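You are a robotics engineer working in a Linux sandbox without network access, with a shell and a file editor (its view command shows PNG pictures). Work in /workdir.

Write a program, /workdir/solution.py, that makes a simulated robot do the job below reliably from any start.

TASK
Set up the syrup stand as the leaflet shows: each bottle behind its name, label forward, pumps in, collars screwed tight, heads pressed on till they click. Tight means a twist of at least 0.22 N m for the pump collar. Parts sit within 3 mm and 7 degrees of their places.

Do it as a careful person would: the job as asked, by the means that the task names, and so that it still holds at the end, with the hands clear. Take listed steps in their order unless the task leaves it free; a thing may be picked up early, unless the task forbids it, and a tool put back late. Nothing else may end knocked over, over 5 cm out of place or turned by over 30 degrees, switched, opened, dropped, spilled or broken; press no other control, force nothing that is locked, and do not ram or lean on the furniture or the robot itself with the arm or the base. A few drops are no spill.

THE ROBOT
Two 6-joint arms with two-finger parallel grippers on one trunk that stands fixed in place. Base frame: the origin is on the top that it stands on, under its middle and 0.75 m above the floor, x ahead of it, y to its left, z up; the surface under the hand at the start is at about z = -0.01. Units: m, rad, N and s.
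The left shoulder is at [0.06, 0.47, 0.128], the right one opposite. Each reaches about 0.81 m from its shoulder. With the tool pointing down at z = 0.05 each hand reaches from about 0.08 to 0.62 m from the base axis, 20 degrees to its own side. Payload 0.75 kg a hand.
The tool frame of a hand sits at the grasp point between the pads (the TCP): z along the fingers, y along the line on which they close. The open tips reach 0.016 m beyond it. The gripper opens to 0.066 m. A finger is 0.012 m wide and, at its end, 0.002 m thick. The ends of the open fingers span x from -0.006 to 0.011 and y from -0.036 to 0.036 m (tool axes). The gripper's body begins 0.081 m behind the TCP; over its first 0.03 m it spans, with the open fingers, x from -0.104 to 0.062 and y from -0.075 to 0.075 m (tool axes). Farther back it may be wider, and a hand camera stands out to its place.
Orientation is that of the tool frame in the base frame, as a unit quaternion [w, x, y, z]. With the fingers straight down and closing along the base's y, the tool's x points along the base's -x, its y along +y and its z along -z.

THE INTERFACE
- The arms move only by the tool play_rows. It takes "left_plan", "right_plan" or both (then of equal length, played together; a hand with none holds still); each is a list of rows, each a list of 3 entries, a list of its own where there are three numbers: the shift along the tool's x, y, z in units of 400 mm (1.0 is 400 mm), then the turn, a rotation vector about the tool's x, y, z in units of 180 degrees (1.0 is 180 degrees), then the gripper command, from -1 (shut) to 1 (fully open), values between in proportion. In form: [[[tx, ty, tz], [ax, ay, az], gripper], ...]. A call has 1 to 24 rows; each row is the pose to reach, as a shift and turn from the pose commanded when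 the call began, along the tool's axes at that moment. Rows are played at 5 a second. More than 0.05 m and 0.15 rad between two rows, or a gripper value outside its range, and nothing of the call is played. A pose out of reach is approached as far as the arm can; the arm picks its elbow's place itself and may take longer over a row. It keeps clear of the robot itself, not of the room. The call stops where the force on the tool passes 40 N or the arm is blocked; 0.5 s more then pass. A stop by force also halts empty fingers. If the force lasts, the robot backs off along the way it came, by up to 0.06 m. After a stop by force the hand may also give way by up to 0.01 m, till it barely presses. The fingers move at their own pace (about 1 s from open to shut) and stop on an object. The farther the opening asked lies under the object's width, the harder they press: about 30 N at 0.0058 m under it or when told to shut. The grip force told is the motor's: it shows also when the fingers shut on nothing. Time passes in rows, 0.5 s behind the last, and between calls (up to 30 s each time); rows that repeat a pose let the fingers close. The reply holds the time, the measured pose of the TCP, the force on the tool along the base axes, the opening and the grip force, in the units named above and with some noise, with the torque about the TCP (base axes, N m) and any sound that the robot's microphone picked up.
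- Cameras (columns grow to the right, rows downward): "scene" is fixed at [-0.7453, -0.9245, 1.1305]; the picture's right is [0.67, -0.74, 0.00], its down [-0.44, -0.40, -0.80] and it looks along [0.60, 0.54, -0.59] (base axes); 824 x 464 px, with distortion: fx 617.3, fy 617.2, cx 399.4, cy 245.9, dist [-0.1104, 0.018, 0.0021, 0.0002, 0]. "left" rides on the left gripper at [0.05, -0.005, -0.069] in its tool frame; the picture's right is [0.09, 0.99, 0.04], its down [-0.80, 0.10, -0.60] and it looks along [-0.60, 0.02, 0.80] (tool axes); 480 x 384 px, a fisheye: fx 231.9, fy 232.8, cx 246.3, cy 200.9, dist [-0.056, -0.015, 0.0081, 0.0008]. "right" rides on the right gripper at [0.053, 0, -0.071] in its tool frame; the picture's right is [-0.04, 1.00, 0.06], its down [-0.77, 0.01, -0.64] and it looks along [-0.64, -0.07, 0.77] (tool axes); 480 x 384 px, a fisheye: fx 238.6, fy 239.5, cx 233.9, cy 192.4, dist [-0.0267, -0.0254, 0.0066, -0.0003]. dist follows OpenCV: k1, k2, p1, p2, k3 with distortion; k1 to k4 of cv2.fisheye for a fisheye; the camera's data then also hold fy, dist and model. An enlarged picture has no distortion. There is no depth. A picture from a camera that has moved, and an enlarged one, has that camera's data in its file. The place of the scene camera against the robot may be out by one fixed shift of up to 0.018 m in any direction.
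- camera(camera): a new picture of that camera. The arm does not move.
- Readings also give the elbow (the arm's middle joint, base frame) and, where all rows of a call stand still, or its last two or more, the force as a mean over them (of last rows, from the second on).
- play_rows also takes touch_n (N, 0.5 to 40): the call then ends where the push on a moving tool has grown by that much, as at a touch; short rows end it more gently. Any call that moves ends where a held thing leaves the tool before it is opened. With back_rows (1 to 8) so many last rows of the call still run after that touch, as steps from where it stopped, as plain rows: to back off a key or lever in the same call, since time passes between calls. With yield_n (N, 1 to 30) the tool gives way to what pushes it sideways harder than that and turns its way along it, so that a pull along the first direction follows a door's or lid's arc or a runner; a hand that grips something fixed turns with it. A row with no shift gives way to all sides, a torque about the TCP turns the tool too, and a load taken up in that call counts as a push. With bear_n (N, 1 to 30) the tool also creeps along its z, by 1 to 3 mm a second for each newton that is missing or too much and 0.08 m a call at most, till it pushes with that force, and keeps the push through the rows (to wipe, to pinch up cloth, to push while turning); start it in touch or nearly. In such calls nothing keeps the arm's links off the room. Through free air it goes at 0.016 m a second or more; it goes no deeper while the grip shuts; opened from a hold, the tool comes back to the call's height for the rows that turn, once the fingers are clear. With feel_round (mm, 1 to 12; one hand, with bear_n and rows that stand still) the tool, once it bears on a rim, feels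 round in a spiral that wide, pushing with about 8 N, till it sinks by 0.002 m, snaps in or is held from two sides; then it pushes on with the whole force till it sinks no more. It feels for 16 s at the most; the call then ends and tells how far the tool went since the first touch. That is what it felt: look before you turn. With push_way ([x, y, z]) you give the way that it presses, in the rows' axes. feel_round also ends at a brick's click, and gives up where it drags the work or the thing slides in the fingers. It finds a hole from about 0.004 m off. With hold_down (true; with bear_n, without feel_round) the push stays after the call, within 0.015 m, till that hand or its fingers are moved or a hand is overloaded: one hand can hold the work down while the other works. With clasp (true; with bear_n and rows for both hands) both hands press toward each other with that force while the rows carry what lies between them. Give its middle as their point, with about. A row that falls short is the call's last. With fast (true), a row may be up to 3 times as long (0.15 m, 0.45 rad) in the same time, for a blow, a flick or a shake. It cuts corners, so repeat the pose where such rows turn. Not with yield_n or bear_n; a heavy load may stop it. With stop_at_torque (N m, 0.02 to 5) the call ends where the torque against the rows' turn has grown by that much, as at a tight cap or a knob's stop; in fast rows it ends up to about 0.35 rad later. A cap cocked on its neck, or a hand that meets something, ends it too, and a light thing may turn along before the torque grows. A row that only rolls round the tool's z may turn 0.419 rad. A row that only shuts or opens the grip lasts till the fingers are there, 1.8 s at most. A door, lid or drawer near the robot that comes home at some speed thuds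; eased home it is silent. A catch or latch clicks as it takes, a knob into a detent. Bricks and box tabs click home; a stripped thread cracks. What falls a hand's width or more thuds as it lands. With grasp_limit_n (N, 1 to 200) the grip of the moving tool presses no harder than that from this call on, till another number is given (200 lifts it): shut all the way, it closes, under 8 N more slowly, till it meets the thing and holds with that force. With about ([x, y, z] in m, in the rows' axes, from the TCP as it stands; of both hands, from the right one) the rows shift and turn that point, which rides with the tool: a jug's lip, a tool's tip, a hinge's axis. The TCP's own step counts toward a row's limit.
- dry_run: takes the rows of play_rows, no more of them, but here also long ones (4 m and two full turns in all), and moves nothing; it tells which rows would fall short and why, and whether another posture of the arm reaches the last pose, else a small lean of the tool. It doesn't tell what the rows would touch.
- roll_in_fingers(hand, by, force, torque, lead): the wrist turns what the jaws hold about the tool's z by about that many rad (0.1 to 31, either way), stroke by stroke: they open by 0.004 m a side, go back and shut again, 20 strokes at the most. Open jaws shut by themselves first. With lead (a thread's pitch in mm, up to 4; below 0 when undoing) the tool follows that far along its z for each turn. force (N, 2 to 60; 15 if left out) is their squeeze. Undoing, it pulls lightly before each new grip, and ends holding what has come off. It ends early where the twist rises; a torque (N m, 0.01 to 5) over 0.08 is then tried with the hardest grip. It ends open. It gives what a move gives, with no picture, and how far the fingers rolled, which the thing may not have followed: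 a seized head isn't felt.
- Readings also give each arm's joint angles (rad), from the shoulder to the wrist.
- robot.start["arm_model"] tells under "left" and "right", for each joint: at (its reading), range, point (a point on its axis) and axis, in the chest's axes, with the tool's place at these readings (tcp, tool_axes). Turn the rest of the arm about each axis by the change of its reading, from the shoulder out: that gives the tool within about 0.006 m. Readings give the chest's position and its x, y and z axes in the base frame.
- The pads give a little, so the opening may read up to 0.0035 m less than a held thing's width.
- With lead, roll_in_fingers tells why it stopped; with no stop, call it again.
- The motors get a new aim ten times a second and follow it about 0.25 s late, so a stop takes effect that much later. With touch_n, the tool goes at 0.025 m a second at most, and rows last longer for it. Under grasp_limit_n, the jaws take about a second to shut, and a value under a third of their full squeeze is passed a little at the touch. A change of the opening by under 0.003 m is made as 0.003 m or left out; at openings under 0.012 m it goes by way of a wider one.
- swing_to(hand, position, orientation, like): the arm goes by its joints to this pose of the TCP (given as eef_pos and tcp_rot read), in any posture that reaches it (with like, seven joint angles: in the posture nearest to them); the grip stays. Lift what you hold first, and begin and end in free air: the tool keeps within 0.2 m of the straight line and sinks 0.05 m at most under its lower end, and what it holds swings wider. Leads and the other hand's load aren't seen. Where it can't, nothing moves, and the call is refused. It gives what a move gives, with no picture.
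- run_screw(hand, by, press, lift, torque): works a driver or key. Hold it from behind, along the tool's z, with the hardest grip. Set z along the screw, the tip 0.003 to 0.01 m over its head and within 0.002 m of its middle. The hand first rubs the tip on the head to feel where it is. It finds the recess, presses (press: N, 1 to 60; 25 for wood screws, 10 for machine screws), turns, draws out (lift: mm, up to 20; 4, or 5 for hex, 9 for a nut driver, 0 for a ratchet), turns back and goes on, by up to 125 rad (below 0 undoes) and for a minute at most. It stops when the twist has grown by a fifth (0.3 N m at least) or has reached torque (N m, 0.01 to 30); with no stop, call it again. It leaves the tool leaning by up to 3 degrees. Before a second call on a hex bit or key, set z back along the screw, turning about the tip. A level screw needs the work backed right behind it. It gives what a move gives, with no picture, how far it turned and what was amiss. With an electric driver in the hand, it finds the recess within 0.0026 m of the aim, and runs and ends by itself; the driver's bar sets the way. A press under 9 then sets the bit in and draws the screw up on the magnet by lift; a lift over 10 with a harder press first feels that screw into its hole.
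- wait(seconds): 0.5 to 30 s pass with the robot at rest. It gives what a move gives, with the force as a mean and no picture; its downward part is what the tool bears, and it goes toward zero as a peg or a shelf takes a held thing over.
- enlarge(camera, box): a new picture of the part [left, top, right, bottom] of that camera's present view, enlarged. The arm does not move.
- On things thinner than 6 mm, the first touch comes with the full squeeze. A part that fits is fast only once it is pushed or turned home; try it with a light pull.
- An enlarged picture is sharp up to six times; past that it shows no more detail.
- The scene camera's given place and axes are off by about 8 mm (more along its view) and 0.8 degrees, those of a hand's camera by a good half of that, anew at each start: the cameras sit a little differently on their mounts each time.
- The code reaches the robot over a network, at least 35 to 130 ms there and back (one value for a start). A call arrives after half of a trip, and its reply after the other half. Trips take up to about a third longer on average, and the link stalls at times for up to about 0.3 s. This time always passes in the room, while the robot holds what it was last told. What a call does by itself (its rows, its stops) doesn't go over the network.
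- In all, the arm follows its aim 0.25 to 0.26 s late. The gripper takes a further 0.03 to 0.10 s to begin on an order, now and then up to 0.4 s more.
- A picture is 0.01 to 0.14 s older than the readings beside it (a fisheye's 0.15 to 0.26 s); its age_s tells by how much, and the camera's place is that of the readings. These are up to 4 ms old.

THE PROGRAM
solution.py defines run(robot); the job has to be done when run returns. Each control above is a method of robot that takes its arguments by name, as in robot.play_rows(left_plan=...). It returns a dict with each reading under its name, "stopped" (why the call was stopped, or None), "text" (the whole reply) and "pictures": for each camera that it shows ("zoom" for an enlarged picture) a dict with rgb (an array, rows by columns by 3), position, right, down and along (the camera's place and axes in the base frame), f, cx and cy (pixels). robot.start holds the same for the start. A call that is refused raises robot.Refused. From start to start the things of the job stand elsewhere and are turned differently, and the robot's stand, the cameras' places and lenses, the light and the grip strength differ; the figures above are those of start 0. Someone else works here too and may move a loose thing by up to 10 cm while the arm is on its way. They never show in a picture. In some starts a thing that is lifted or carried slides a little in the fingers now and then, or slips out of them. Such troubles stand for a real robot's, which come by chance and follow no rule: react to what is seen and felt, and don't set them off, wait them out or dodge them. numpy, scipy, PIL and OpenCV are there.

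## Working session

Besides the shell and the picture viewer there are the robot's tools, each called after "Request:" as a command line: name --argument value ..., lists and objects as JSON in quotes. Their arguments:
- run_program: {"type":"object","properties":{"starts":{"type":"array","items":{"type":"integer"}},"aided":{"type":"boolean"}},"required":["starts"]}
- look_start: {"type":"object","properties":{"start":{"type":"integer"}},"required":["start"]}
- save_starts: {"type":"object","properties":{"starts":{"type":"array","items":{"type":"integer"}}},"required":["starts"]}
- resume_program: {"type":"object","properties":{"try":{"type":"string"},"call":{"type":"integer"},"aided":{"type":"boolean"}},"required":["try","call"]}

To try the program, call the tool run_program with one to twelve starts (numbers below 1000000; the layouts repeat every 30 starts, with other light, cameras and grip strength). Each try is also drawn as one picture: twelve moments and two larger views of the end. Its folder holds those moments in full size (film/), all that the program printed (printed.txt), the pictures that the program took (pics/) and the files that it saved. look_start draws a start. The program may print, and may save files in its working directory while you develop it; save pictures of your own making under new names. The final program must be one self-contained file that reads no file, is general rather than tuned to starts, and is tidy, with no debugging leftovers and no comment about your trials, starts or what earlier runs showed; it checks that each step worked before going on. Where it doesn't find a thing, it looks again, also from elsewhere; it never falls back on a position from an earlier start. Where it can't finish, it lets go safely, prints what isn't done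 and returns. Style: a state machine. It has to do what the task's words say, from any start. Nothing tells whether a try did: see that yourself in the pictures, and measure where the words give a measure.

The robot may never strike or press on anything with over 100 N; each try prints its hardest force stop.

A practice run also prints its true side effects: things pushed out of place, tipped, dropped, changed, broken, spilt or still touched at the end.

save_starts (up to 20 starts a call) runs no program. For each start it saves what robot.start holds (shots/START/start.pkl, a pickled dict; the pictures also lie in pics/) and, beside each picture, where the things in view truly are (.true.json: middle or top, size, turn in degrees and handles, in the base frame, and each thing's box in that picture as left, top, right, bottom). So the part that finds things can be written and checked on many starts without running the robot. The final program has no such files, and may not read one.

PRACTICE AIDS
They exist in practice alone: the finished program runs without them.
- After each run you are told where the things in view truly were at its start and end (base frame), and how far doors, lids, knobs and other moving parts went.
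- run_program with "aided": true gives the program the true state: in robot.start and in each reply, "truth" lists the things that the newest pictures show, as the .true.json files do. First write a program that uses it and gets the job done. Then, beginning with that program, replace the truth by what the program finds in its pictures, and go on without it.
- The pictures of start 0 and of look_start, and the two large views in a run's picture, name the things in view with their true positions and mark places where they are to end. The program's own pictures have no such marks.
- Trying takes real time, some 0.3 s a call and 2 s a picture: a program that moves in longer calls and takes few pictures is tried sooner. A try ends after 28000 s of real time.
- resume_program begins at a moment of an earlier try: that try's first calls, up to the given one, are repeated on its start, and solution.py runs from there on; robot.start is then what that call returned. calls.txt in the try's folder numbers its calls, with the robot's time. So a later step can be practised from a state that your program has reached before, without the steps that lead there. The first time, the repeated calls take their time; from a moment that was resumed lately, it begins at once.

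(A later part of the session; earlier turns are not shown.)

```bash
cd /workdir && cat src/6_world.py src/91_screwing.py
```

```text
# --------------------------------------------------------------------- world

POCKET_DEPTH = 0.0217
TALLEST = 0.165
# The trunk and the feet of the arms, in the base frame.
ROBOT_SOLIDS = [post(0.047, -0.02, 0.06), post(0.03, 0, 1, middle=(-0.012, 0))] + [
    solid for y in (-0.47, 0.47)
    for solid in (post(0.075, -0.02, 0.2, (0.05, 0), (0.01, y)), post(0.008, -0.02, 0.08, (0.16, 0.1), (0, y)))]


class Thing:
    def __init__(self, kind, pose, flavour=None):
        self.kind, self.pose, self.flavour = kind, pose, flavour
        self.weight = BOTTLE_WEIGHT if flavour else 0.0
        self.home, self.slot, self.done = pose, None, False

    def __str__(self):
        return f"{self.flavour} {self.kind}" if self.flavour else self.kind


class World:
    """What is known of the things on the table. A thing's slot is the pocket where it has been fitted."""

    def __init__(self):
        self.scale = 1.0
        self.stand, self.order = None, None
        self.things, self.failed_moves = [], []
        self.places = []  # where things have stood: the leaflet and the clutter begin beyond these

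    @property
    def table(self):
        return self.stand.pose.p[2] - self.scale * STAND_HEIGHT if self.stand else 0.0

    @property
    def lying(self):
        return Pose(self.scale * LYING.p, LYING.R)

    @property
    def surveyed(self):
        """Whether all that stands tall is known."""
        return not self.missing("bottle") and not self.missing("holder")

    def missing(self, kind, flavour=None):
        known = [thing for thing in self.things if kind in thing.kind and flavour in (None, thing.flavour)]
        return (1 if flavour or kind == "holder" else 3) - len(known)

    def shift(self, thing, pose):
        """Gives a thing a new pose; the stand takes along what is fitted in it."""
        for other in self.things if thing is self.stand else []:
            if other.slot is not None:
                other.pose = pose @ thing.pose.inv() @ other.pose
        thing.pose = pose

    def loose(self, kind):
        return [thing for thing in self.things if thing.kind == kind and thing.slot is None]

    def fitted(self, kind, slot):
        return next((thing for thing in self.things if thing.kind == kind and thing.slot == slot), None)

    def pocket(self, slot):
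        return self.stand.pose @ Pose(self.scale * np.array([(slot - 1) * PITCH, POCKET_Y, -POCKET_DEPTH]))

    def seat(self, kind, slot):
        """Where a part is to end, by the part that it goes on."""
        if kind == "bottle":
            return self.pocket(slot)
        below, height = {"pump": ("bottle", BOTTLE_HEIGHT - PUMP_SEAT), "collar": ("pump", COLLAR_SEAT),
                         "head": ("pump", PUMP_HEIGHT - HEAD_SOCKET)}[kind]
        return Pose(self.fitted(below, slot).pose(self.scale * height * EZ), rz(self.stand.pose.yaw))

    def over_stand(self, points, rim=0.0):
        return (abs(self.stand.pose.inv()(points)[..., :2]) < np.divide(STAND_TOP, 2) + rim).all(-1)

    def outline(self, thing):
        if thing.kind == "stand":
            return stand_outline(self.order)
        if thing.kind == "bottle" and thing in self.things:
            sunk = self.over_stand(thing.pose.p) * (self.stand.pose.p[2] - thing.pose.p[2])
            return labelled_bottle_outline(thing.flavour, sunk / self.scale)
        if thing.kind == "bottle":
            return bottle_outline(thing.flavour)
        if thing.kind == "fallen bottle":
            return fallen_bottle_outline(thing.flavour)
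        if thing.kind == "pump":
            collared = thing.slot is not None and self.fitted("collar", thing.slot)
            lowest = COLLAR_SEAT + COLLAR_HEIGHT + THREAD_LENGTH if collared else PUMP_SEAT
            return functools.partial(pump_outline, lowest=lowest)
        if thing.kind == "collar":
            return collar_outline if thing.slot is None else fitted_collar_outline
        return head_outline

    def chart(self, views):
        """A chart on which things are sought first before the leaflet, and never on the robot or the stand."""
        chart = Chart(views)
        ahead, aside = np.moveaxis(chart.xy, -1, 0)
        points = np.dstack([ahead, aside, 0 * ahead])
        x, y, _ = np.moveaxis(self.stand.pose.inv()(points), -1, 0)
        chart.likely[(y > 0.05 + 0.25 * abs(x)) | (ahead < 0)] = 0.4
        chart.likely[self.over_stand(points, 0.01)] = 0
        chart.likely[(ahead < 0.17) & (abs(aside) > 0.36) | (np.hypot(ahead, aside) < 0.06)] = 0
        return chart

    def bodies(self, kind, rim=0.0):
        """The corners of each solid of a kind of thing, in its own frame."""
        round_about = ring(1, 0, ANY_STEP, 24)[1::2, :3]
        return [np.vstack([solid[:3] + (solid[6] + rim) * round_about + solid[3:6] * np.sign(round_about + end * EZ)
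                           for end in (-1, 1)]) for solid in self.scale * np.array(SOLIDS[kind])]

    def points(self, kind):
        return np.vstack(self.bodies(kind))


class Obstacles:
    """What an arm and its load have to keep clear of."""

    def __init__(self, world, arm, without=()):
        self.world, self.arm = world, arm
        things = [thing for thing in world.things if thing is not arm.held and thing not in without]
        solids = [(Pose(), solid) for solid in ROBOT_SOLIDS]
        solids += [(thing.pose, world.scale * solid) for thing in things for solid in SOLIDS[thing.kind]]
        if world.surveyed:
            sides = [place[1] for place in world.places]
            edges = max(sides + [0.36]) + 0.07, min(sides + [-0.48]) - 0.09
            solids += [(Pose(), post(0, 0, TALLEST, (0.4, 0.3), (0.58, y + 0.3 * np.sign(y)))) for y in edges]
        else:
            solids.append((Pose(), post(0, 0, TALLEST, (2, 2))))
        self.middles = np.array([pose(solid[:3]) for pose, solid in solids])
        self.axes = np.array([pose.R for pose, _ in solids])
        self.sizes = np.array([solid[3:] for _, solid in solids])

    def behind(self, points):
        """The distance to the leaflet that leans back behind the things, and to the wall."""
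        if not self.world.stand:
            return 0.48 - 0.2 * np.maximum(-points[:, 1], 0) - points[:, 0]
        from_stand = self.world.stand.pose.inv()
        x, y, _ = from_stand(points).T
        height = points[:, 2] - self.world.table
        known = from_stand([self.world.stand.pose.p] + self.world.places) + 0.025 * EY
        known = np.vstack([known, (-0.12, 0.055, 0), (0.12, 0.055, 0)])
        foot = (known[:, 1] - 0.12 * abs(x[:, None] - known[:, 0])).max(1)
        leaflet = np.max([0.9 * (foot + 0.5 * height - y), height - 0.27, abs(x) - 0.38], axis=0)
        return np.minimum(leaflet, foot + 0.2 - y)

    def distance(self, points):
        extents = norm(self.sizes[:, :3], axis=1) + self.sizes[:, 3]
        near = norm(self.middles - np.clip(self.middles, points.min(0), points.max(0)), axis=1) < extents + 0.08
        over = abs((points - self.middles[near, None]) @ self.axes[near]) - self.sizes[near, None, :3]
        x, y, above = np.moveaxis(over, -1, 0)
        beside = np.hypot(np.maximum(x, 0), np.maximum(y, 0)) + np.minimum(np.maximum(x, y), 0) - self.sizes[near, 3:]
        gaps = np.hypot(np.maximum(beside, 0), np.maximum(above, 0)) + np.minimum(np.maximum(beside, above), 0)
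        return np.minimum(gaps.min(0, initial=0.08), self.behind(points))

    def clearance(self, pose, points):
        """How far some points that ride with the tool, and the forearm, are from everything."""
        joints = self.arm.chain(self.arm.inverse(pose))[1]
        gaps = self.distance(np.vstack([np.linspace(joints[2], joints[3], 9)[3:], pose(points)]))
        return min(gaps[:6].min() - 0.045, gaps[6:].min())


def carried_points(world, arm):
    """Points over the hand and its load, in the tool frame."""
    hand = hand_points(max(arm.gap(), arm.opening))
    return np.vstack([hand, arm.in_hand(world.points(arm.held.kind))]) if arm.held else hand


def plan_travel(world, arm, goal):
    """The lowest way to a pose that is clear of everything, or None."""
    start, obstacles, points = arm.pose(), Obstacles(world, arm), carried_points(world, arm)
    least_ease = min(0, arm.ease(start), arm.ease(goal)) - 0.03
    detours = [np.zeros(3)] + [length * level(angle) for length in (0.03, 0.06) for angle in np.arange(8) * np.pi / 4]
    for detour, margin, lift in itertools.product(detours, (0.022, 0.008), np.arange(0, 0.36, 0.025)):
        height = min(start.p[2], goal.p[2]) + lift
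        up, over = (arm.drawn_in(pose.moved(detour).raised(max(0, height - pose.p[2]))) for pose in (start, goal))
        if min(obstacles.clearance(pose, points) for pose in (up, over)) < margin:
            continue
        legs = [(line(start, up, 0.018), min(obstacles.clearance(start, points) - 2 * MM, 3 * MM), start, up),
                ((arm.sweep if arm.held else arm.swing)(up, over), margin, None, None),
                (line(over, goal, 0.018), min(obstacles.clearance(goal, points) - 2 * MM, 3 * MM), over, goal)]
        legs = [(poses, least) for poses, least, a, b in legs if a is None or norm(a.p - b.p) > MM]
        if all(arm.ease(pose) > least_ease and obstacles.clearance(pose, points) > least
               for poses, least in legs for pose in poses):
            return [pose for poses, _ in legs for pose in poses]
    return None


def travel(world, arm, goal):
    poses = plan_travel(world, arm, goal)
    if poses is None:
        raise Trouble(f"the {arm.name} arm finds no clear way")
    arm.glide(poses + [goal])


def approach(world, arm, goal):
    """Travels to where fine work begins."""
    travel(world, arm, goal)
    arm.anchor()


def park(world, arm):
    goal = Pose([0.25, 0.43 * arm.side, 0.26], tool_rot(-0.2 * arm.side))
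    if not world.stand:
        arm.glide(arm.swing(arm.pose(), goal))
    elif norm(arm.pose().p - goal.p) > 0.04:
        travel(world, arm, goal)


def make_room(world, arms, arm):
    for other in arms:
        if other is not arm:
            park(world, other)


def viewpoint(world, arm, point, distance, azimuth, slant):
    """A safe pose from which the camera sees a point past the fingers, or None."""
    R = tool_rot(azimuth, slant - 14 * DEG)
    pose = Pose(point - distance * tool_rot(azimuth, slant)[:, 2] - R @ arm.told_mount.p, R)
    safe = arm.ease(pose) > 0.03 and Obstacles(world, arm).clearance(pose, hand_points(FULL_GAP)) > 0.03
    return pose if safe else None


def overlook(world, arm, x, y):
    """A picture of a part of the table, from as straight above as the arm gets; None if it can't."""
    point = np.array([x, y, world.table])
    for slant, turn in itertools.product(np.array([8, 16, 0, 24, 32, -10, 40]) * DEG, (0, 0.5, -0.5)):
        pose = viewpoint(world, arm, point, 0.34 / np.cos(slant), heading(point - arm.shoulder) + turn, slant)
        if pose and plan_travel(world, arm, pose):
            travel(world, arm, pose)
            return look(arm)
    return None


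def close_view(world, arm, thing, reach):
    """An enlarged view of a thing, without what stands before it."""
    points = world.points(thing.kind)
    if thing.kind == "pump" and thing is not arm.held:
        points[:, 2] = np.maximum(points[:, 2], world.scale * (COLLAR_SEAT if thing.slot is not None else PUMP_SEAT))
    if arm.held:
        arm.held.pose = arm.pose() @ arm.in_hand
    outward = unit(points * [1, 1, 0]) - (points[:, 2:] < MM) * (thing is arm.held) * EZ
    view = zoom(arm, thing.pose(points + reach * outward))
    distance = np.inf if thing.kind == "stand" else norm(thing.pose(points.mean(0)) - view.camera.p)
    for other in world.things:
        if other is thing or other.kind in ("stand", "holder") or other.slot is not None and other.slot == thing.slot:
            continue
        for body in map(other.pose, world.bodies(other.kind, MM)):
            if norm(body.mean(0) - view.camera.p) < distance:
                view.hide(body)
    return view


# --------------------------------------------------------------- calibration

STAND_SEARCH = [(0.34, -0.05), (0.42, 0.0), (0.26, -0.1), (0.42, -0.15), (0.26, 0.05), (0.4, 0.12)]


class Calibration:
    """Finds the errors of both arms, and the stand's pose and scale, from pictures of the stand."""

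    def __init__(self, world, arms):
        self.world, self.arms, self.shots = world, arms, []

    def run(self):
        world = self.world
        for arm in self.arms:
            self.find_stand(arm)
            for number, pose in enumerate(self.poses(arm, 12)):
                if plan_travel(world, arm, pose):
                    travel(world, arm, pose)
                    view = zoom(arm, world.stand.pose(corners(0, (0.25, 0.11, 0))), 6 if number > 3 else 25)
                    if self.take(view, self.fit(view, world.stand.pose, world.order, 0.03)) and number < 5:
                        self.solve()
            park(world, arm)
        misfits = self.solve()
        for arm in self.arms:
            if sum(misfit < 9 for shot, misfit in zip(self.shots, misfits) if shot[0] is arm) < 8:
                raise Trouble(f"the {arm.name} hand's pictures of the stand don't agree")

    def find_stand(self, arm):
        world = self.world
        for x, y in ([world.stand.pose.p[:2]] if world.stand else []) + STAND_SEARCH:
            view = overlook(world, arm, x, y)
            for guess, order in spot_stand(view) if view else []:
                fit = self.fit(view, guess, order, 0.012)
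                if self.take(view, fit):
                    if not world.stand:
                        world.stand, world.order = Thing("stand", fit.pose.upright()), order
                        world.things.append(world.stand)
                    self.solve()
                    return
        raise Trouble("the stand was not found")

    def poses(self, arm, count):
        """Views of the stand with the joints as different as can be."""
        chance, obstacles = np.random.default_rng(0), Obstacles(self.world, arm)
        stand = self.world.stand.pose.p
        out, poses = heading(stand - arm.shoulder), []
        for _ in range(2500):
            lean = np.cross(level(out + chance.uniform(-0.6, 1.1) * arm.side), EZ) * chance.uniform(0, 0.9)
            R = rotm(lean) @ tool_rot(out + chance.uniform(-2.6, 2.6))
            pose = Pose(stand - R @ [chance.uniform(-0.06, -0.02), 0, chance.uniform(0.17, 0.33)], R)
            if pose.p[2] > 0.2 and arm.ease(pose) > 0.08 and obstacles.clearance(pose, hand_points(FULL_GAP)) > 0.03:
                poses.append(pose)
        joints = np.array([arm.inverse(pose) for pose in poses])
        joints, chosen = joints / joints.std(0), [0]
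        while len(chosen) < count:
            chosen.append(norm(joints[:, None] - joints[chosen], axis=2).min(1).argmax())
        chosen.sort(key=lambda i: (joints[i, 5] < 0, abs(joints[i, 5])))
        return [poses[i] for i in chosen]

    def fit(self, view, guess, order, reach):
        """The best fit of the stand near a guess, or nearer to or farther from the camera."""
        outline, scale, spread, fits = stand_outline(order), self.world.scale, np.repeat([0.03, 0.1], 3), []
        for nearer in (0, 0.04, -0.04, 0.08):
            poses = guess.moved(nearer * (view.camera.p - guess.p)).turned(np.array([-4, 0, 4]) * DEG)
            rough = Fit(outline, scale, view, *search(outline, scale, view, poses, reach), spread, 8 * MM)
            fits.append(Fit(outline, scale, view, rough.pose, spread))
            if fits[-1].match > 0.93:
                break
        return max(fits, key=lambda fit: fit.match)

    def take(self, view, fit):
        if fit.match < 0.8 or fit.support < 180:
            return False
        seen = view.camera.inv() @ fit.pose
        spread = np.linalg.inv(fit.information) / 2 + np.diag(np.repeat([0.2 * MM, 0.05 * DEG], 3) ** 2)
        weight = np.linalg.cholesky(np.linalg.inv(spread)).T
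        self.shots.append((view.arm, view.joints, Pose(seen.p / self.world.scale, seen.R), weight))
        return True

    def misfits(self, x):
        stand, errors = Pose(x[:3], rz(x[3])), dict(zip(self.arms, np.split(x[5:], 2)))
        return np.array([
            weight @ (arm.true_forward(q, errors[arm]) @ arm.mount(errors[arm]) @ Pose(seen.p * x[4], seen.R)).to(stand)
            for arm, q, seen, weight in self.shots])

    def solve(self):
        """Updates the stand, the scale and the arms' errors. Gives how badly each picture fits."""
        world = self.world
        x = np.r_[world.stand.pose.p, world.stand.pose.yaw, world.scale, self.arms[0].errors, self.arms[1].errors]
        usual = np.r_[x[:2], STAND_HEIGHT - 5 * MM, x[3], 1, np.zeros(len(x) - 5)]
        prior = np.r_[1, 1, 5 * MM, 1, 0.03, ARM_ERROR_SPREAD, ARM_ERROR_SPREAD] ** -2
        for tolerance in (100, 12, 6):
            misfits = self.misfits(x)
            J = np.stack([(self.misfits(x + 1e-6 * step) - misfits).ravel() / 1e-6 for step in np.eye(len(x))], 1)
            weight = np.repeat(1 / (1 + (norm(misfits, axis=1) / tolerance) ** 2), 6)
            x = x + np.linalg.solve(J.T @ (J * weight[:, None]) + np.diag(prior),
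                                    prior * (usual - x) - J.T @ (weight * misfits.ravel()))
        world.stand.pose, world.scale = Pose(x[:3], rz(x[3])), x[4]
        self.arms[0].errors, self.arms[1].errors = np.split(x[5:], 2)
        return norm(self.misfits(x), axis=1)




# ------------------------------------------------------------------ screwing

STROKE_STEP = 7.5
# Twists as the wrist reads them, with its own friction: the collar has met its seat; it is tight, with a margin.
SEATED_TWIST, TIGHT_TWIST = 0.12, 0.38


def gauge_collar(world, arm, slot):
    """Measures a collar on its pump. Gives how much higher it stands than when it is tight."""
    pump, collar, scale = world.fitted("pump", slot), world.fitted("collar", slot), world.scale
    view = close_view(world, arm, pump, 0.012)
    if not measure(world, pump, view, 0.008, tilt=DEG):
        raise Lost(pump, "is not where it was")
    heights = np.arange(PUMP_SEAT, PUMP_STEP, 0.25 * MM)
    near_side = COLLAR_HOLE * level(heading(pump.pose.inv()(view.camera.p))) + heights[:, None] * EZ
    _, green, blue = np.log(sample(view.rgb, view.pixels(pump.pose(scale * near_side))) + 8).T
    fading = -gaussian_filter1d(green - blue, 3, order=1)
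    if fading.max() < 0.04:
        raise Lost(collar, "is not on the pump")
    foot = heights[fading.argmax()] - COLLAR_HEIGHT
    collar.pose = Fit(fitted_collar_outline, scale, view, Pose(pump.pose(scale * foot * EZ)),
                      [MM, MM, 0.1 * MM, 1e-4, 1e-4, 1e-4], 1.5 * MM).pose
    return scale * (foot - COLLAR_SEAT)


def plan_stroke(world, arms, collar):
    """An arm, and its holds along the longest turn that it can give a collar, with the tool as upright as may be."""
    planner, strokes = GripPlanner(world, arms, collar, collar.slot), []
    for pitch, arm in itertools.product((0, 8, 16, 24, 32, -8), arms):
        holds, last = [], np.zeros(6)
        for azimuth in np.arange(360, -360, -STROKE_STEP):
            hold = planner.hold(azimuth, pitch)
            tool = Pose(collar.pose.p) @ hold
            q, free = arm.inverse(tool), planner.merit(planner.at_target[arm], tool, 0.02) > 0.1
            holds = (holds if abs(q - last).max() < 0.5 else []) + [hold] if free else []
            strokes.append((min(len(holds), 44) - abs(pitch) / 2, arm, holds))
            last = q
    _, arm, holds = max(strokes, key=lambda stroke: stroke[0])
    if len(holds) < 6:
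        raise Trouble("no arm can turn the collar")
    return arm, holds


def twist(arm):
    """The torque about the upright, by the last joint alone, which has the least friction."""
    axis = arm.forward(arm.joints()).R[:, 2]
    return arm.reading("ft_torque") @ axis / axis[2]


def run_collar_down(world, arm, axis, holds):
    """One stroke with the collar in the fingers. Whether it has met its seat."""
    sinking = world.scale * THREAD_LEAD * STROKE_STEP / 360
    poses = [axis.raised(-number * sinking) @ hold for number, hold in enumerate(holds)]
    stopped = arm.follow(poses[1:], push=2.0, learn=0, stop_at_torque=SEATED_TWIST)
    if stopped and "torque" in stopped:
        return True
    arm.insist(stopped)
    return twist(arm) > SEATED_TWIST


def tighten(arm, axis):
    """Turns a seated collar on in small steps, then its bottle back to the middle of its play. Whether it got tight."""
    hold = axis.inv() @ arm.pose()
    for turned in axis.turned(-np.arange(1, 25) * 1.5 * DEG):
        if arm.ease(turned @ hold) < 0:
            break
        arm.insist(arm.follow([turned @ hold], learn=0))
        if twist(arm) > TIGHT_TWIST:
            arm.insist(arm.follow([pose @ hold for pose in turned.turned(np.array([1.5, 3, 4.5]) * DEG)], learn=0))
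            return True
    return False


def screw_collar(world, arms, slot):
    """Turns a collar down stroke by stroke till it is tight."""
    collar = world.fitted("collar", slot)
    arm, holds = plan_stroke(world, arms, collar)
    make_room(world, arms, arm)
    arm.opening = open_gap(world, collar)
    approach(world, arm, Pose(collar.pose.p).raised(0.02) @ holds[0])
    if gauge_collar(world, arm, slot) > THREAD_LENGTH + 5 * MM:
        raise Misplaced(collar, "stands too high")
    for _ in range(4 + int(4 * 360 / STROKE_STEP / len(holds))):
        axis = Pose(collar.pose.p)
        arm.move(axis @ holds[0], 0.008)
        arm.settle(axis @ holds[0], PINCH, 0.7 * MM, 3)
        arm.grip(0)
        if not grasps(world, arm, collar):
            raise Trouble("the fingers don't close on the collar")
        tight = run_collar_down(world, arm, axis, holds) and tighten(arm, axis)
        arm.grip(open_gap(world, collar))
        reached = min(range(len(holds)), key=lambda number: norm(arm.readings_for(axis @ holds[number]) - arm.joints()))
        arm.insist(arm.follow([axis @ hold for hold in holds[reached::-1] + holds[:1]]))
        if gauge_collar(world, arm, slot) < 2 * MM and tight:
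            return arm.move(arm.pose().raised(0.02), 0.008)
        if tight:
            break
    raise Trouble("the collar doesn't run down its thread")
```

```bash
cd /workdir && ls runs | tail -14; cat runs/043_start143/printed.txt; cat runs/043_start186/printed.txt; cat dev/hooks.py dev/ck.py dev/mock.py; cat tmp/t4.py; cat mk; ls runs/043_start143 runs/043_start143/film
```

```text
041_start99
042_start47
043_start115
043_start117
043_start132
043_start133
043_start134
043_start140
043_start141
043_start142
043_start143
043_start144
043_start156
043_start186
Setback: the head is not where it was.
Setback: no head can be brought to its place.
Setback: no head can be brought to its place.
Setback: no head can be brought to its place.
Setback: no head can be brought to its place.
Setback: no head can be brought to its place.
Not done: head 3. Last trouble: no head can be brought to its place.
Setback: the right arm was stopped: stopped in row 19 (right hand): the held thing left the tool; the commanded pose is now the measured one.
Setback: no head can be brought to its place.
Setback: no head can be brought to its place.
Setback: no head can be brought to its place.
Setback: no head can be brought to its place.
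Setback: no head can be brought to its place.
Not done: head 2. Last trouble: no head can be brought to its place.

import pickle, time
LOG=[]
_OUT=open('out.txt','w')
np.set_printoptions(precision=2,suppress=True,linewidth=200)
def pr(*a): print(f'[{len(LOG)-1}]',*a,file=_OUT,flush=True)
def _strip(r):
    r=dict(r); r['pictures']={k:{a:b for a,b in v.items() if a!='rgb'} for k,v in r['pictures'].items()}; return r
_init,_call=Link.__init__,Link.call
def _i(self,robot): _init(self,robot); LOG.append(('start',{},_strip(robot.start)))
def _c(self,control,**kw):
    r=_call(self,control,**kw); LOG.append((control,kw,_strip(r)))
    extra=[l for l in r['text'].split('\n') if not l.startswith(('left_','right_','time_s','chest','right joints','left joints','taken','stops so far')) and 'times; it has' not in l]
    if extra or r['stopped']: pr('  TEXT',control,[e[:100] for e in extra])
    return r
Link.__init__,Link.call=_i,_c
def savelog(): pickle.dump(LOG,open('log.pkl','wb'))
U6=np.repeat([1e3,1/DEG],3)
def truth(word,near=None):
    for l in LOG[:-6:-1]:
        T=[t for t in l[2].get('truth') or [] if word in t['name']]
        if T: return min(T,key=lambda t:0 if near is None else norm(np.subtract(t['centre'],near)))
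def tr(thing):
    t=truth({'pump':'syrup pump','bottle':thing.flavour,'fallen bottle':thing.flavour}.get(thing.kind,thing.kind),thing.pose.p)
    return (t['centre'],t['yaw'],t.get('tilt'),t.get('foot_top_z')) if t else ''
FITS=[]
_fit=Fit.__init__
def _f(self,*a,**k): _fit(self,*a,**k); FITS.append(self)
Fit.__init__=_f
_measure=measure
def measure(world,thing,views,*a,**k):
    b=thing.pose;n=len(FITS);r=_measure(world,thing,views,*a,**k);f=max(FITS[n:],key=lambda f:f.match)
    pr('measure',thing,bool(r),round(f.match,2),f.support,'d',(b.to(f.pose)*U6).round(1),'at',(f.pose.p*1e3).round(1),round(f.pose.yaw/DEG,1),tr(thing));return r
_ch=check_hold
def check_hold(world,arm,*a,**k):
    b=arm.in_hand;t=arm.held;n=len(FITS)
    try: r=_ch(world,arm,*a,**k)
    except Trouble: pr('hold FAILED',t,arm.gap(),max([f.match for f in FITS[n:]]+[0]),tr(t));raise
    h=world.scale*HANDLES[t.kind].height*EZ;P=arm.pose()@arm.in_hand
    pr('hold',t,round(FITS[n].match,2),round(max(f.match for f in FITS[n:]),2),'d',np.r_[(arm.in_hand(h)-b(h))*1e3,b.to(arm.in_hand)[3:]/DEG].round(1),'gap',arm.gap(),arm.reading('grasp_force'),'at',(P.p*1e3).round(1),round(P.yaw/DEG,1),round(P.tilt/DEG,1),tr(t));return r
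_nudge=Arm.nudge
VERB=[0]
def _n(self,goal,point,rise,**k):
    _nudge(self,goal,point,rise,**k)
    if VERB[0]: pr('  n',round(rise*1e3,1),k.get('push',0),'off',(self.off(goal,point)*U6).round(1),'z',round(self.pose()(point)[2]*1e3,1),'F',self.reading('contact_force').round().astype(int))
Arm.nudge=_n
_lc=label_contrasts
def label_contrasts(*a):
    r=_lc(*a);pr('label',{k:round(float(v),2) for k,v in r.items()});return r
DRIVES=[]
_drive=Arm.drive
def _d(self,path,push=0.,learn=.5,**k):
    last,ways=self.joints(),np.zeros(6)
    for q in path: ways=np.clip(ways+(q-last)/.0012,-1,1);last=q
    r=_drive(self,path,push,learn,**k);q=self.joints()
    DRIVES.append(dict(n=len(LOG)-1,h=self.name,rows=len(path),ways=ways,want=last,q=q,aim=self.inverse(self.aim),held=self.held and self.held.kind,push=push,learn=learn,J=self.jacobian(q,self.forward(q).p),miss=self.forward(q).to(self.forward(last))))
    return r
Arm.drive=_d
def savelog(): pickle.dump(LOG,open('log.pkl','wb'));pickle.dump(DRIVES,open('drives.pkl','wb'))

_P=lambda P:None if P is None else (P.p,P.R)
_Q=lambda P:None if P is None else Pose(*P)
CHECK={};BASE=[0];RESUME=None;STOP=[None]
def checkpoint(job,name):
    world,arms=job.world,job.arms;n=len(LOG)-1+BASE[0];m=job.move;ix=lambda t:world.things.index(t) if t in world.things else None
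    CHECK[n]=dict(name=name,scale=world.scale,order=world.order,things=[(t.kind,_P(t.pose),t.flavour,t.slot,t.done) for t in world.things],start={k:v for k,v in LOG[0][2].items() if k!='truth'},read=_strip(job.link.readings),
      arms=[dict(errors=a.errors,bias=a.bias,aim=_P(a.aim),opening=a.opening,held=ix(a.held),in_hand=_P(a.in_hand)) for a in arms],tours=list(job.tours),places=list(world.places),sounds=job.link.sounds,part=ix(job.part),
      move=m and (m.merit,arms.index(m.arm),ix(m.thing),_P(m.hold),_P(m.target),m.slot))
    return n
def restore(robot):
    BASE[0],c=RESUME
    st=dict(c['start']);st['pictures']={k:dict(v,rgb=np.zeros((384,480,3),np.uint8)) for k,v in st['pictures'].items()}
    class R:
        start=st
        def __getattr__(s,k): return getattr(robot,k)
    job=Job(R());world=job.world;job.link.readings=robot.start if 'time_s' in robot.start else c['read']
    world.scale,world.order,job.calibrated,job.tours,job.link.sounds=c['scale'],c['order'],True,c.get('tours',[]),c.get('sounds','')
    for kind,P,f,slot,*done in c['things']:
        t=Thing(kind,Pose(*P),f);t.slot=slot;t.done=done[0] if done else slot is not None;world.things.append(t)
    world.places=c.get('places') or [t.pose.p for t in world.things];world.stand=world.things[0];th=lambda i:None if i is None else world.things[i]
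    for a,d in zip(job.arms,c['arms']):
        a.errors,a.bias,a.aim,a.opening,a.held,a.in_hand=d['errors'],d.get('bias',np.zeros(6)),Pose(*d['aim']),d['opening'],th(d['held']),_Q(d['in_hand'])
    m=c.get('move');job.part=th(c.get('part'))
    if m: job.move=Move(m[0],job.arms[m[1]],th(m[2]),_Q(m[3]),_Q(m[4]),m[5])
    return job,getattr(job,c.get('name','choose'))
def _state(name,f):
    def g(self):
        n=checkpoint(self,name) if self.calibrated and name not in('accept','recover','finish') and len(LOG)-1+BASE[0] not in CHECK else len(LOG)-1+BASE[0]
        m=self.move
        if name=='take': pr('TAKE',n,m.thing,m.slot,round(m.merit,2),m.arm.name,(tool_angles((m.thing.pose@m.hold).R)/DEG).round(),round(tool_angles((m.target@m.hold).R)[0]/DEG))
        elif name=='accept': pr('ACCEPT',self.part,self.part.slot,(self.world.seat(self.part.kind,self.part.slot).to(self.part.pose)*U6).round(1),tr(self.part))
        elif name!='choose': pr(name.upper(),n,self.trouble if name=='recover' else '',round(time.process_time()),self.link.readings['time_s'])
        if name=='recover': print(n,str(self.trouble)[:90])
        if STOP[0] and STOP[0](self,name): return None
        return f(self)
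    return g
for _n_ in 'calibrate choose search take stand_up put_back place screw press check accept recover finish'.split(): setattr(Job,_n_,_state(_n_,getattr(Job,_n_)))
def _wrap(name,show):
    f=globals()[name]
    def g(*a,**k):
        r=f(*a,**k);pr(' ',name,*show(r,*a,**k));return r
    globals()[name]=g
_wrap('gauge_collar',lambda r,w,arm,slot:(round(r*1e3,1),tr(w.fitted('collar',slot))))
_wrap('plan_stroke',lambda r,*a:(r[0].name,len(r[1]),(tool_angles(r[1][0].R)/DEG).round()))
_wrap('twist',lambda r,arm:(round(r,2),arm.gap()))
_wrap('press',lambda r,arm,goal,point,most:(arm.link.clicked(),(arm.off(goal,point)*U6).round(1),[round(l[2][arm.name+'_contact_force'][2]) for l in LOG[-5:] if 'time_s' in l[2]]))
_lower=Arm.lower
def _l(self,goal,point,*a,**k):
    n=len(LOG);r=_lower(self,goal,point,*a,**k);pr('  lower',len(LOG)-n,'left',round(r*1e3,1),(self.off(goal,point)*U6).round(1),self.reading('contact_force').round(),tr(self.held) if self.held else '');return r
Arm.lower=_l
def run(robot):
    try:
        if RESUME:
            job,first=restore(robot);job.calibrate=first
            job.run()
        else: Job(robot).run()
    finally:
        savelog();pickle.dump(CHECK,open('check.pkl','wb'))
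from sol import *
def ckworld(run,n):
    C=pickle.load(open(f'/workdir/runs/{run}/check.pkl','rb'));c=C[max(k for k in C if k<=n)]
    link=Link(types.SimpleNamespace(start=c['start'],Refused=Exception));arms=[Arm(link,h) for h in('left','right')];link.readings=c['read']
    w=World();w.scale,w.order=c['scale'],c['order']
    for kind,P,f,slot,done in c['things']:
        t=Thing(kind,Pose(*P),f);t.slot=slot;t.done=done;w.things.append(t)
    w.stand=w.things[0];w.places=c.get('places') or [np.array(t[1][0]) for k in C if k<=n for t in C[k]['things'] if t[3] is None]
    for a,d in zip(arms,c['arms']):
        a.errors=d['errors'];a.opening=d['opening']
        if d['held'] is not None: a.held,a.in_hand=w.things[d['held']],Pose(*d['in_hand'])
    return w,arms,c
"""A robot without physics or real pictures: catches slips of the pen and planning failures."""
from sol import *
import sol
from truth import things
class Mock:
    Refused=KeyError
    def __init__(s,n):
        s.start=pickle.load(open(f'/workdir/shots/{n}/start.pkl','rb'));s.r=dict(s.start);s.link=Link(s);s.arms=[Arm(s.link,h) for h in('left','right')];s.rows=0
        s.aim={a.name:a.aim for a in s.arms}
    def play_rows(s,**kw):
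        for a in s.arms:
            if a.name+'_plan' in kw:
                row=kw[a.name+'_plan'][-1];s.rows+=len(kw[a.name+'_plan']);aim=a.aim@Pose(np.array(row[0])*.4,rotm(np.array(row[1])*np.pi))
                q=a.inverse(aim)-FRICTION_BAND.mean(0);T=a.forward(q);j=np.zeros(7);j[JOINTS]=(q-a.zero)*a.signs
                s.r=dict(s.r,**{a.name+'_joint angles':j,a.name+'_eef_pos':T.p,a.name+'_tcp_rot':np.roll(Rotation.from_matrix(T.R).as_quat(),1),a.name+'_finger_gap':(row[2]+1)*.033},stopped=None,text='')
        return s.r
import sys,time; sys.path.insert(0,'tmp')
from t3 import *
rng=np.random.default_rng(0)
for n in [0,1,2,3,4,5,6,7,9,10,12,13,14,15,16,17,18,19,20,21]:
    o=[];t0=time.time();m=Mock(n)
    for k in range(4):
        w=mkworld(n);b=w.loose('bottle')[k%3];b.kind='fallen bottle';P=b.pose
        while 1:
            b.pose=Pose(P.p+np.r_[rng.normal(0,.04,2),0],rz(rng.uniform(0,6.28)))
            if Obstacles(w,m.arms[0],[b]).distance(b.pose(w.points(b.kind))).min()>.003: break
        try:
            x=choose_righting(w,m.arms,b);r=''
            if x.target.tilt<1: b.pose=x.target;r=f'R{x.merit:.1f}';x=choose_righting(w,m.arms,b)
            a=x.arm;a.held,a.in_hand=b,x.hold.inv();a.pose=lambda:(b.pose@x.hold).raised(.02)
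            ok=plan_travel(w,a,(x.target@x.hold).raised(.03));a.held=None
            o.append(f"{r}{a.name[0]}{x.hold.tilt/DEG:.0f}:{x.merit:.1f}{'' if ok else ' NOWAY'}")
        except Trouble: o.append('FAIL')
    print(n,*o,round(time.time()-t0),flush=True)
#!/bin/bash
# ./mk [dev files...]
cd /workdir; cat src/[0-9]*.py "$@" > solution.py; python3 -m py_compile solution.py && wc -l solution.py
runs/043_start143:
calls.txt
film
film.png
pics
printed.txt
solution.py

runs/043_start143/film:
00_0s.png
01_41s.png
02_87s.png
03_144s.png
04_200s.png
05_287s.png
06_404s.png
07_559s.png
08_729s.png
09_902s.png
10_1060s.png
11_1182s.png
```

```bash
cd /workdir && cat tmp/t3.py; cat tmp/r9.py; cat dev/sol.py; tail -30 runs/043_start143/calls.txt | cut -c1-150; ls runs/043_start143/pics | tail -20
```

```text
import sys,time; sys.path.insert(0,'dev')
from mock import *
D=pickle.load(open('dev/layouts.pkl','rb'))
def mkworld(n):
    w=World();T=D[n];s=[t for t in T if t['name']=='syrup stand']
    if not s: return
    s=s[0];w.stand=Thing('stand',Pose(np.r_[s['centre'][:2],s['foot_top_z'][1]],rz(s['yaw']*DEG)));w.things=[w.stand];w.order=FLAVOURS;tb=w.table
    for t in T:
        P=Pose(np.r_[t['centre'][:2],tb],rz(t['yaw']*DEG));m=t['name']
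        if 'bottle' in m: w.things.append(Thing('bottle',P,m.split()[0]))
        if m=='syrup pump': w.things.append(Thing('pump',P.raised(.011)))
        if m=='pump collar': w.things.append(Thing('collar',P))
        if m=='pump holder': w.things.append(Thing('holder',P))
        if m=='pump head': w.things.append(Thing('head',P@Pose([0,.0145,0])))
    w.places=[t.pose.p for t in w.things]
    return w
if __name__=='__main__':
  for n in range(30):
    w=mkworld(n)
    if not w: continue
    m=Mock(n);o=[];t0=time.time()
    for kind,h in(('bottle',0),('pump',.013),('collar',.104),('head',.149)):
        o.append('|')
        for slot in (2,1,0) if kind=='bottle' else (0,1,2):
            tg=w.pocket(slot).raised(h);C=[t for t in w.loose(kind) if t.flavour in(None,FLAVOURS[slot])];r=''
            G=[GripPlanner(w,m.arms,t,slot) for t in C];M=[x for x in(g.best(g.thing.pose,tg,g.handle.rise_to) for g in G) if x]
            if not M and kind!='pump':
                x=G[0].relay(tg);r='R'
                if x: x.thing.pose=x.target;M=[G[0].best(x.target,tg,G[0].handle.rise_to)];r+=f'{x.merit:.1f}'
            if not M: o.append('FAIL');continue
            x=max(M,key=lambda x:x.merit);x.thing.pose,x.thing.slot=x.target,slot
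            o.append(f"{r}{x.arm.name[0]}{tool_angles(x.hold.R)[1]/DEG:.0f}:{x.merit:.1f}")
    print(n,*o,round(time.time()-t0),flush=True)
import sys; sys.path.insert(0,'dev')
from ck import *
w,arms,c=ckworld('037_start39',292)
for t in w.things: print(t,t.slot,np.round(t.pose.p,3),round(t.pose.yaw/DEG))
b=w.loose('fallen bottle')[0]
pl=GripPlanner(w,arms,b)
for arm in arms:
  for az in (90,270):
    for pitch in pl.handle.pitches:
        tool=b.pose@pl.hold(az,pitch);ob=pl.at_source[arm]
        print(arm.name,az,pitch,'ease %.2f %.2f'%(arm.ease(tool),arm.ease(tool.raised(.08))),'low %.3f'%(tool(pl.hand)[:,2].min()-w.table),'room %.3f'%min(ob.clearance(tool.raised(h),pl.bulk) for h in (0,.04,.08)),'behind %.3f'%ob.behind(tool(pl.bulk)).min(),'strain %.2f'%arm.strain(tool,b.weight))
import sys,glob,pickle,json,types
sys.path[:0]=['/workdir/dev','/workdir/tmp']
from off import loadrun,loadpic,bright,save,grid,mont
for _f in sorted(glob.glob('/workdir/src/[0-9]*.py')): exec(compile(open(_f).read(),_f,'exec'))
np.set_printoptions(suppress=True,linewidth=220,precision=2)
U6=np.repeat([1e3,1/DEG],3)
def fake(L):
    st=dict(L[0][2]);link=Link(types.SimpleNamespace(start=st,Refused=Exception))
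    return link,{h:Arm(link,h) for h in('left','right')}
def lastlog(run): return pickle.load(open(run+'/log.pkl','rb'))
def mkview(link,A,p):
    link.readings=p['read']; return View(A[p['cam']],p)
def rectv(v,O,ex,ey,w,h,res,g=.01):
    a=np.arange(-w/2,w/2+1e-9,res);b=np.arange(h/2,-h/2-1e-9,-res)
    X=np.array(O)+a[None,:,None]*ex+b[:,None,None]*ey
    uv=v.pixels(X).astype(np.float32)
    im=bright(cv2.remap(v.rgb,uv[...,0],uv[...,1],cv2.INTER_CUBIC))
    return grid(im,w,h,res,g) if g else im
def sidev(v,O,w,h,res,g=.01):
    d=np.array(O)-v.camera.p; ex=unit(np.cross(d,EZ)); return rectv(v,O,ex,EZ,w,h,res,g)
def calibrated(run):
    L,P=loadrun(run);link,A=fake(L);c=pickle.load(open(run+'/calib.pkl','rb'))
    for h in A: A[h].errors=c['errors'][h]
    for p in P: p['view']=mkview(link,A,p);p['gap']=p['read'][p['cam']+'_finger_gap']
    notes={}
    for l in open(run+'/out.txt'):
        if l.startswith('['): notes.setdefault(int(l[1:l.index(']')]),l[l.index(']')+2:].strip())
    for p in P: p['note']=notes.get(p['n'],'')
    return L,P,link,A,c
def draw(v,E,z=1,col=(255,0,0),im=None):
    if im is None: im=cv2.resize(bright(v.rgb),None,fx=z,fy=z,interpolation=cv2.INTER_CUBIC)
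    for u in v.pixels(E[:,:3]): cv2.circle(im,tuple((((u+.5)*z-.5)*8).round().astype(int).tolist()),8,col,-1,cv2.LINE_AA,3)
    return im
def runviews(run,base=None):
    """zoom views of a (possibly resumed) run, with the notes printed after them"""
    from PIL import Image
    L=lastlog(run);C=pickle.load(open((base or run)+'/check.pkl','rb'));c=C[max(C)]
    link=Link(types.SimpleNamespace(start=c['start'],Refused=Exception));A={h:Arm(link,h) for h in('left','right')}
    for a,d in zip(A.values(),c['arms']): a.errors=d['errors']
    N=[n for n,l in enumerate(L) if l[0]=='enlarge'];F=sorted(glob.glob(run+'/pics/*zoom.png'),key=lambda f:int(f.split('/')[-1].split('_')[0]))[-len(N):]
    notes={}
    for l in open(run+'/out.txt'):
        if l.startswith('[') and ('] measure' in l or '] hold' in l): notes.setdefault(int(l[1:l.index(']')]),l[l.index(']')+2:].strip())
    V={}
    for n,f in zip(N,F):
        link.readings=next(l[2] for l in L[n::-1] if 'time_s' in l[2])
        v=View(A[L[n][1]['camera']],dict(L[n][2]['pictures']['zoom'],rgb=np.array(Image.open(f).convert('RGB'))));v.note=notes.get(n,'');v.truth=L[n][2].get('truth');v.file=f;V[n]=v
    return V,c
658 1131.9 s play_rows
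659 1132.9 s play_rows
660 1133.9 s play_rows
661 1134.9 s play_rows
662 1135.9 s play_rows
663 1136.9 s play_rows
664 1137.9 s play_rows
665 1138.9 s play_rows
666 1139.9 s play_rows
667 1140.9 s play_rows
668 1142.2 s play_rows
669 1143.6 s play_rows
670 1143.7 s enlarge
671 1149.3 s play_rows
672 1151.3 s play_rows
673 1152.1 s swing_to
674 1152.2 s enlarge
675 1153.3 s play_rows
676 1154.7 s play_rows
677 1157.5 s play_rows
678 1157.8 s enlarge
679 1162.6 s play_rows
680 1162.7 s enlarge
681 1167.4 s play_rows
682 1167.5 s camera
683 1170.7 s play_rows
684 1170.8 s enlarge
685 1173.0 s play_rows
686 1174.3 s play_rows
687 1182.1 s play_rows
695_zoom.json
695_zoom.png
703_zoom.json
703_zoom.png
706_zoom.json
706_zoom.png
708_zoom.json
708_zoom.png
727_zoom.json
727_zoom.png
731_zoom.json
731_zoom.png
735_zoom.json
735_zoom.png
737_zoom.json
737_zoom.png
739_right.json
739_right.png
741_zoom.json
741_zoom.png
```

View /workdir/runs/043_start143/film.png

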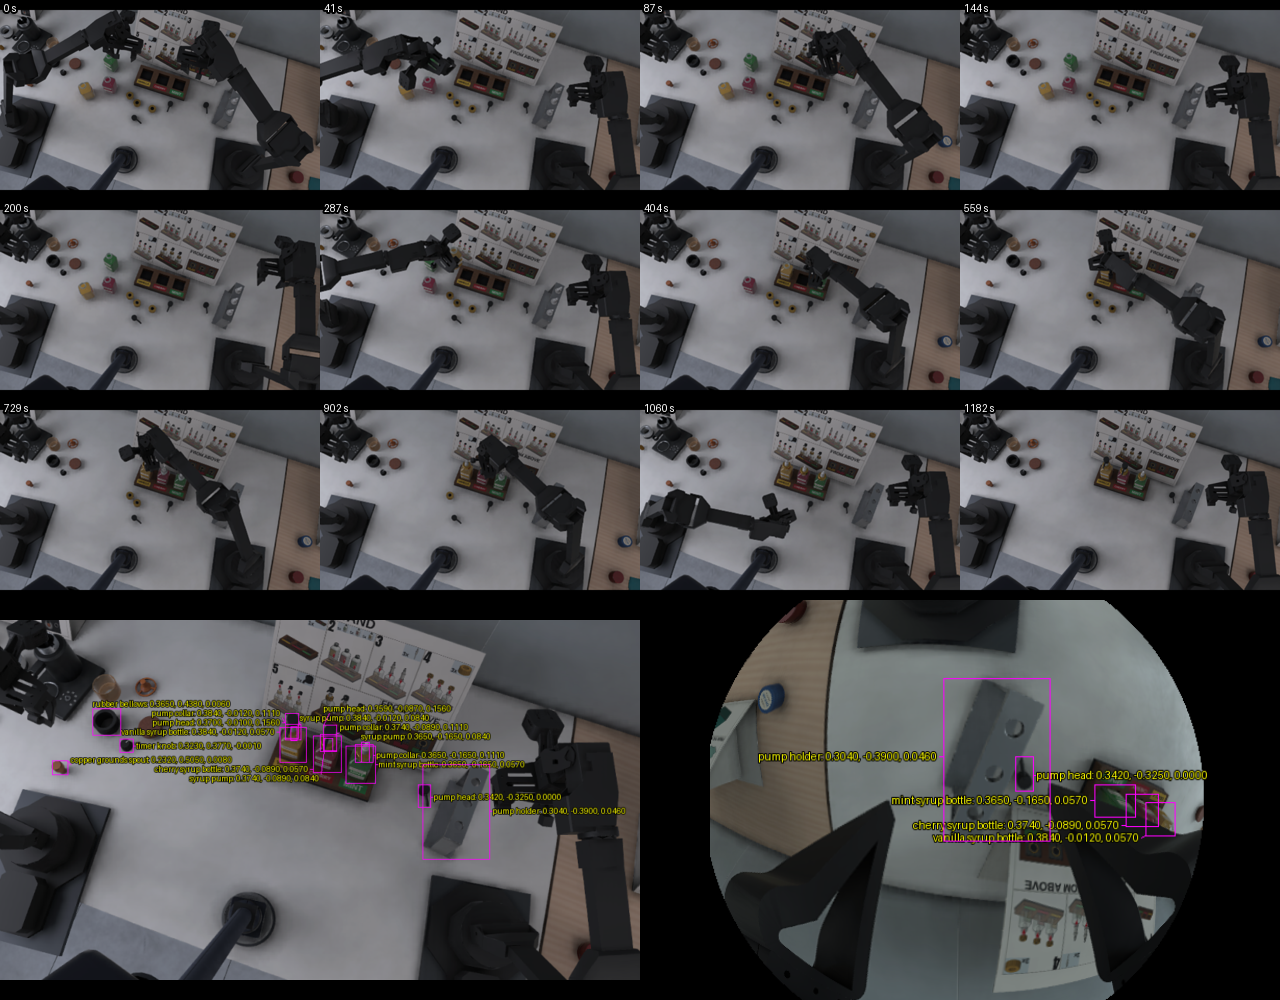

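```bash
cd /workdir
python3 - <<'E'
import pickle,collections
D=pickle.load(open('dev/layouts.pkl','rb'))
print(collections.Counter(t['name'] for n in D for t in D[n]).most_common(14))
for t in D[23]: 
    if 'pump' in t['name'] or 'stand' in t['name']: print(t['name'],t['centre'],t['yaw'])
E
nproc; free -g | head -2; cat dev/exp_drop.py; cat dev/ed.py; cat dev/lint.py | head -40
```

```text
[('syrup pump', 90), ('pump collar', 90), ('pump head', 90), ('vanilla syrup bottle', 30), ('cherry syrup bottle', 30), ('mint syrup bottle', 30), ('pump holder', 29), ('syrup stand', 27), ('syrup stand leaflet', 27), ('wooden hopper lid', 23), ('finger guard', 16), ('rubber bellows', 15), ('copper grounds spout', 12), ('timer knob', 12)]
syrup pump [0.253, -0.377, 0.073] -38.0
syrup pump [0.303, -0.39, 0.073] 75.0
syrup pump [0.353, -0.403, 0.073] -69.0
pump collar [0.276, 0.043, -0.002] -106.0
pump head [0.173, -0.013, 0.0] -27.0
pump collar [0.249, 0.003, -0.002] -101.0
pump head [0.261, -0.14, 0.0] -101.0
pump collar [0.236, -0.068, -0.002] -28.0
pump head [0.289, -0.303, 0.0] -76.0
pump holder [0.303, -0.39, 0.046] -15.0
syrup stand [0.366, -0.087, 0.005] -97.0
syrup stand leaflet [0.531, -0.137, 0.123] -99.0
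2
               total        used        free      shared  buff/cache   available
Mem:               3           0           3           0           0           3

DROPPED=[]
_place=Job.place
def _p(self):
    arm,thing=self.move.arm,self.move.thing
    if thing.kind=='bottle' and thing.flavour not in DROPPED and len(DROPPED)<2:
        DROPPED.append(thing.flavour);rng=np.random.default_rng(int(abs(arm.errors[0])*1e7))
        ob=Obstacles(self.world,arm);pts=carried_points(self.world,arm)
        for a in rng.uniform(0,6.28,60):
            g=arm.pose().moved(.015*EZ,level(a)*40*DEG)
            if arm.ease(g)>0 and ob.clearance(g,pts)>.01 and g(pts)[:,2].min()>self.world.table+.01 and all(arm.ease(p)>-.05 for p in line(arm.pose(),g,.01)):
                arm.move(g);arm.opening=FULL_GAP;arm.send([arm.aim]*6);arm.move(arm.drawn_in(g.raised(.06)));arm.opening=0
                pr('DROPPED',tr(thing))
                raise Trouble('the held thing left the tool')
    return _place(self)
Job.place=_p
STOP[0]=lambda job,name: name=='take' and job.move.thing.kind=='pump'
def sub(p,*pairs):
    p='/workdir/'+p;s=open(p).read()
    for a,b in pairs:
        if isinstance(a,tuple):
            i=s.index(a[0]);j=s.index(a[1],i) if a[1] else len(s);s=s[:i]+b+s[j:]
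        else:
            assert s.count(a)==1,(p,a,s.count(a));s=s.replace(a,b)
    open(p,'w').write(s)
import ast,glob,re,collections,builtins
files=sorted(glob.glob('/workdir/src/[0-9]*.py'));src=''.join(open(f).read() for f in files);tree=ast.parse(src)
words=collections.Counter(re.findall(r'[A-Za-z_]\w*',re.sub(r'#.*|""".*?"""','',src)))
defs=set()
for n in ast.walk(tree):
    if isinstance(n,(ast.FunctionDef,ast.ClassDef)): defs.add(n.name)
    if isinstance(n,ast.Name) and isinstance(n.ctx,ast.Store): defs.add(n.id)
    if isinstance(n,ast.Attribute) and isinstance(n.ctx,ast.Store): defs.add(n.attr)
    if isinstance(n,ast.arg): defs.add(n.arg)
    if isinstance(n,ast.alias): defs.add(n.asname or n.name)
    if isinstance(n,ast.ExceptHandler) and n.name: defs.add(n.name)
loads={n.id for n in ast.walk(tree) if isinstance(n,ast.Name) and isinstance(n.ctx,ast.Load)}
attrs={n.attr for n in ast.walk(tree) if isinstance(n,ast.Attribute) and isinstance(n.ctx,ast.Load)}
print('unused',sorted(d for d in defs if d not in loads|attrs and not d.startswith('_')))
print('undefined',sorted(loads-defs-set(dir(builtins))))
for f in ast.walk(tree):
    if isinstance(f,ast.FunctionDef):
        st={n.id for n in ast.walk(f) if isinstance(n,ast.Name) and isinstance(n.ctx,ast.Store)}|{a.arg for a in f.args.args}
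        u=st-{n.id for n in ast.walk(f) if isinstance(n,ast.Name) and isinstance(n.ctx,ast.Load)}-{'_','self'}
        if u: print(f.name,u)
for f in files:
    for i,l in enumerate(open(f)):
        if len(l)>121: print(f.split('/')[-1],i+1,len(l)-1,l.rstrip())
```

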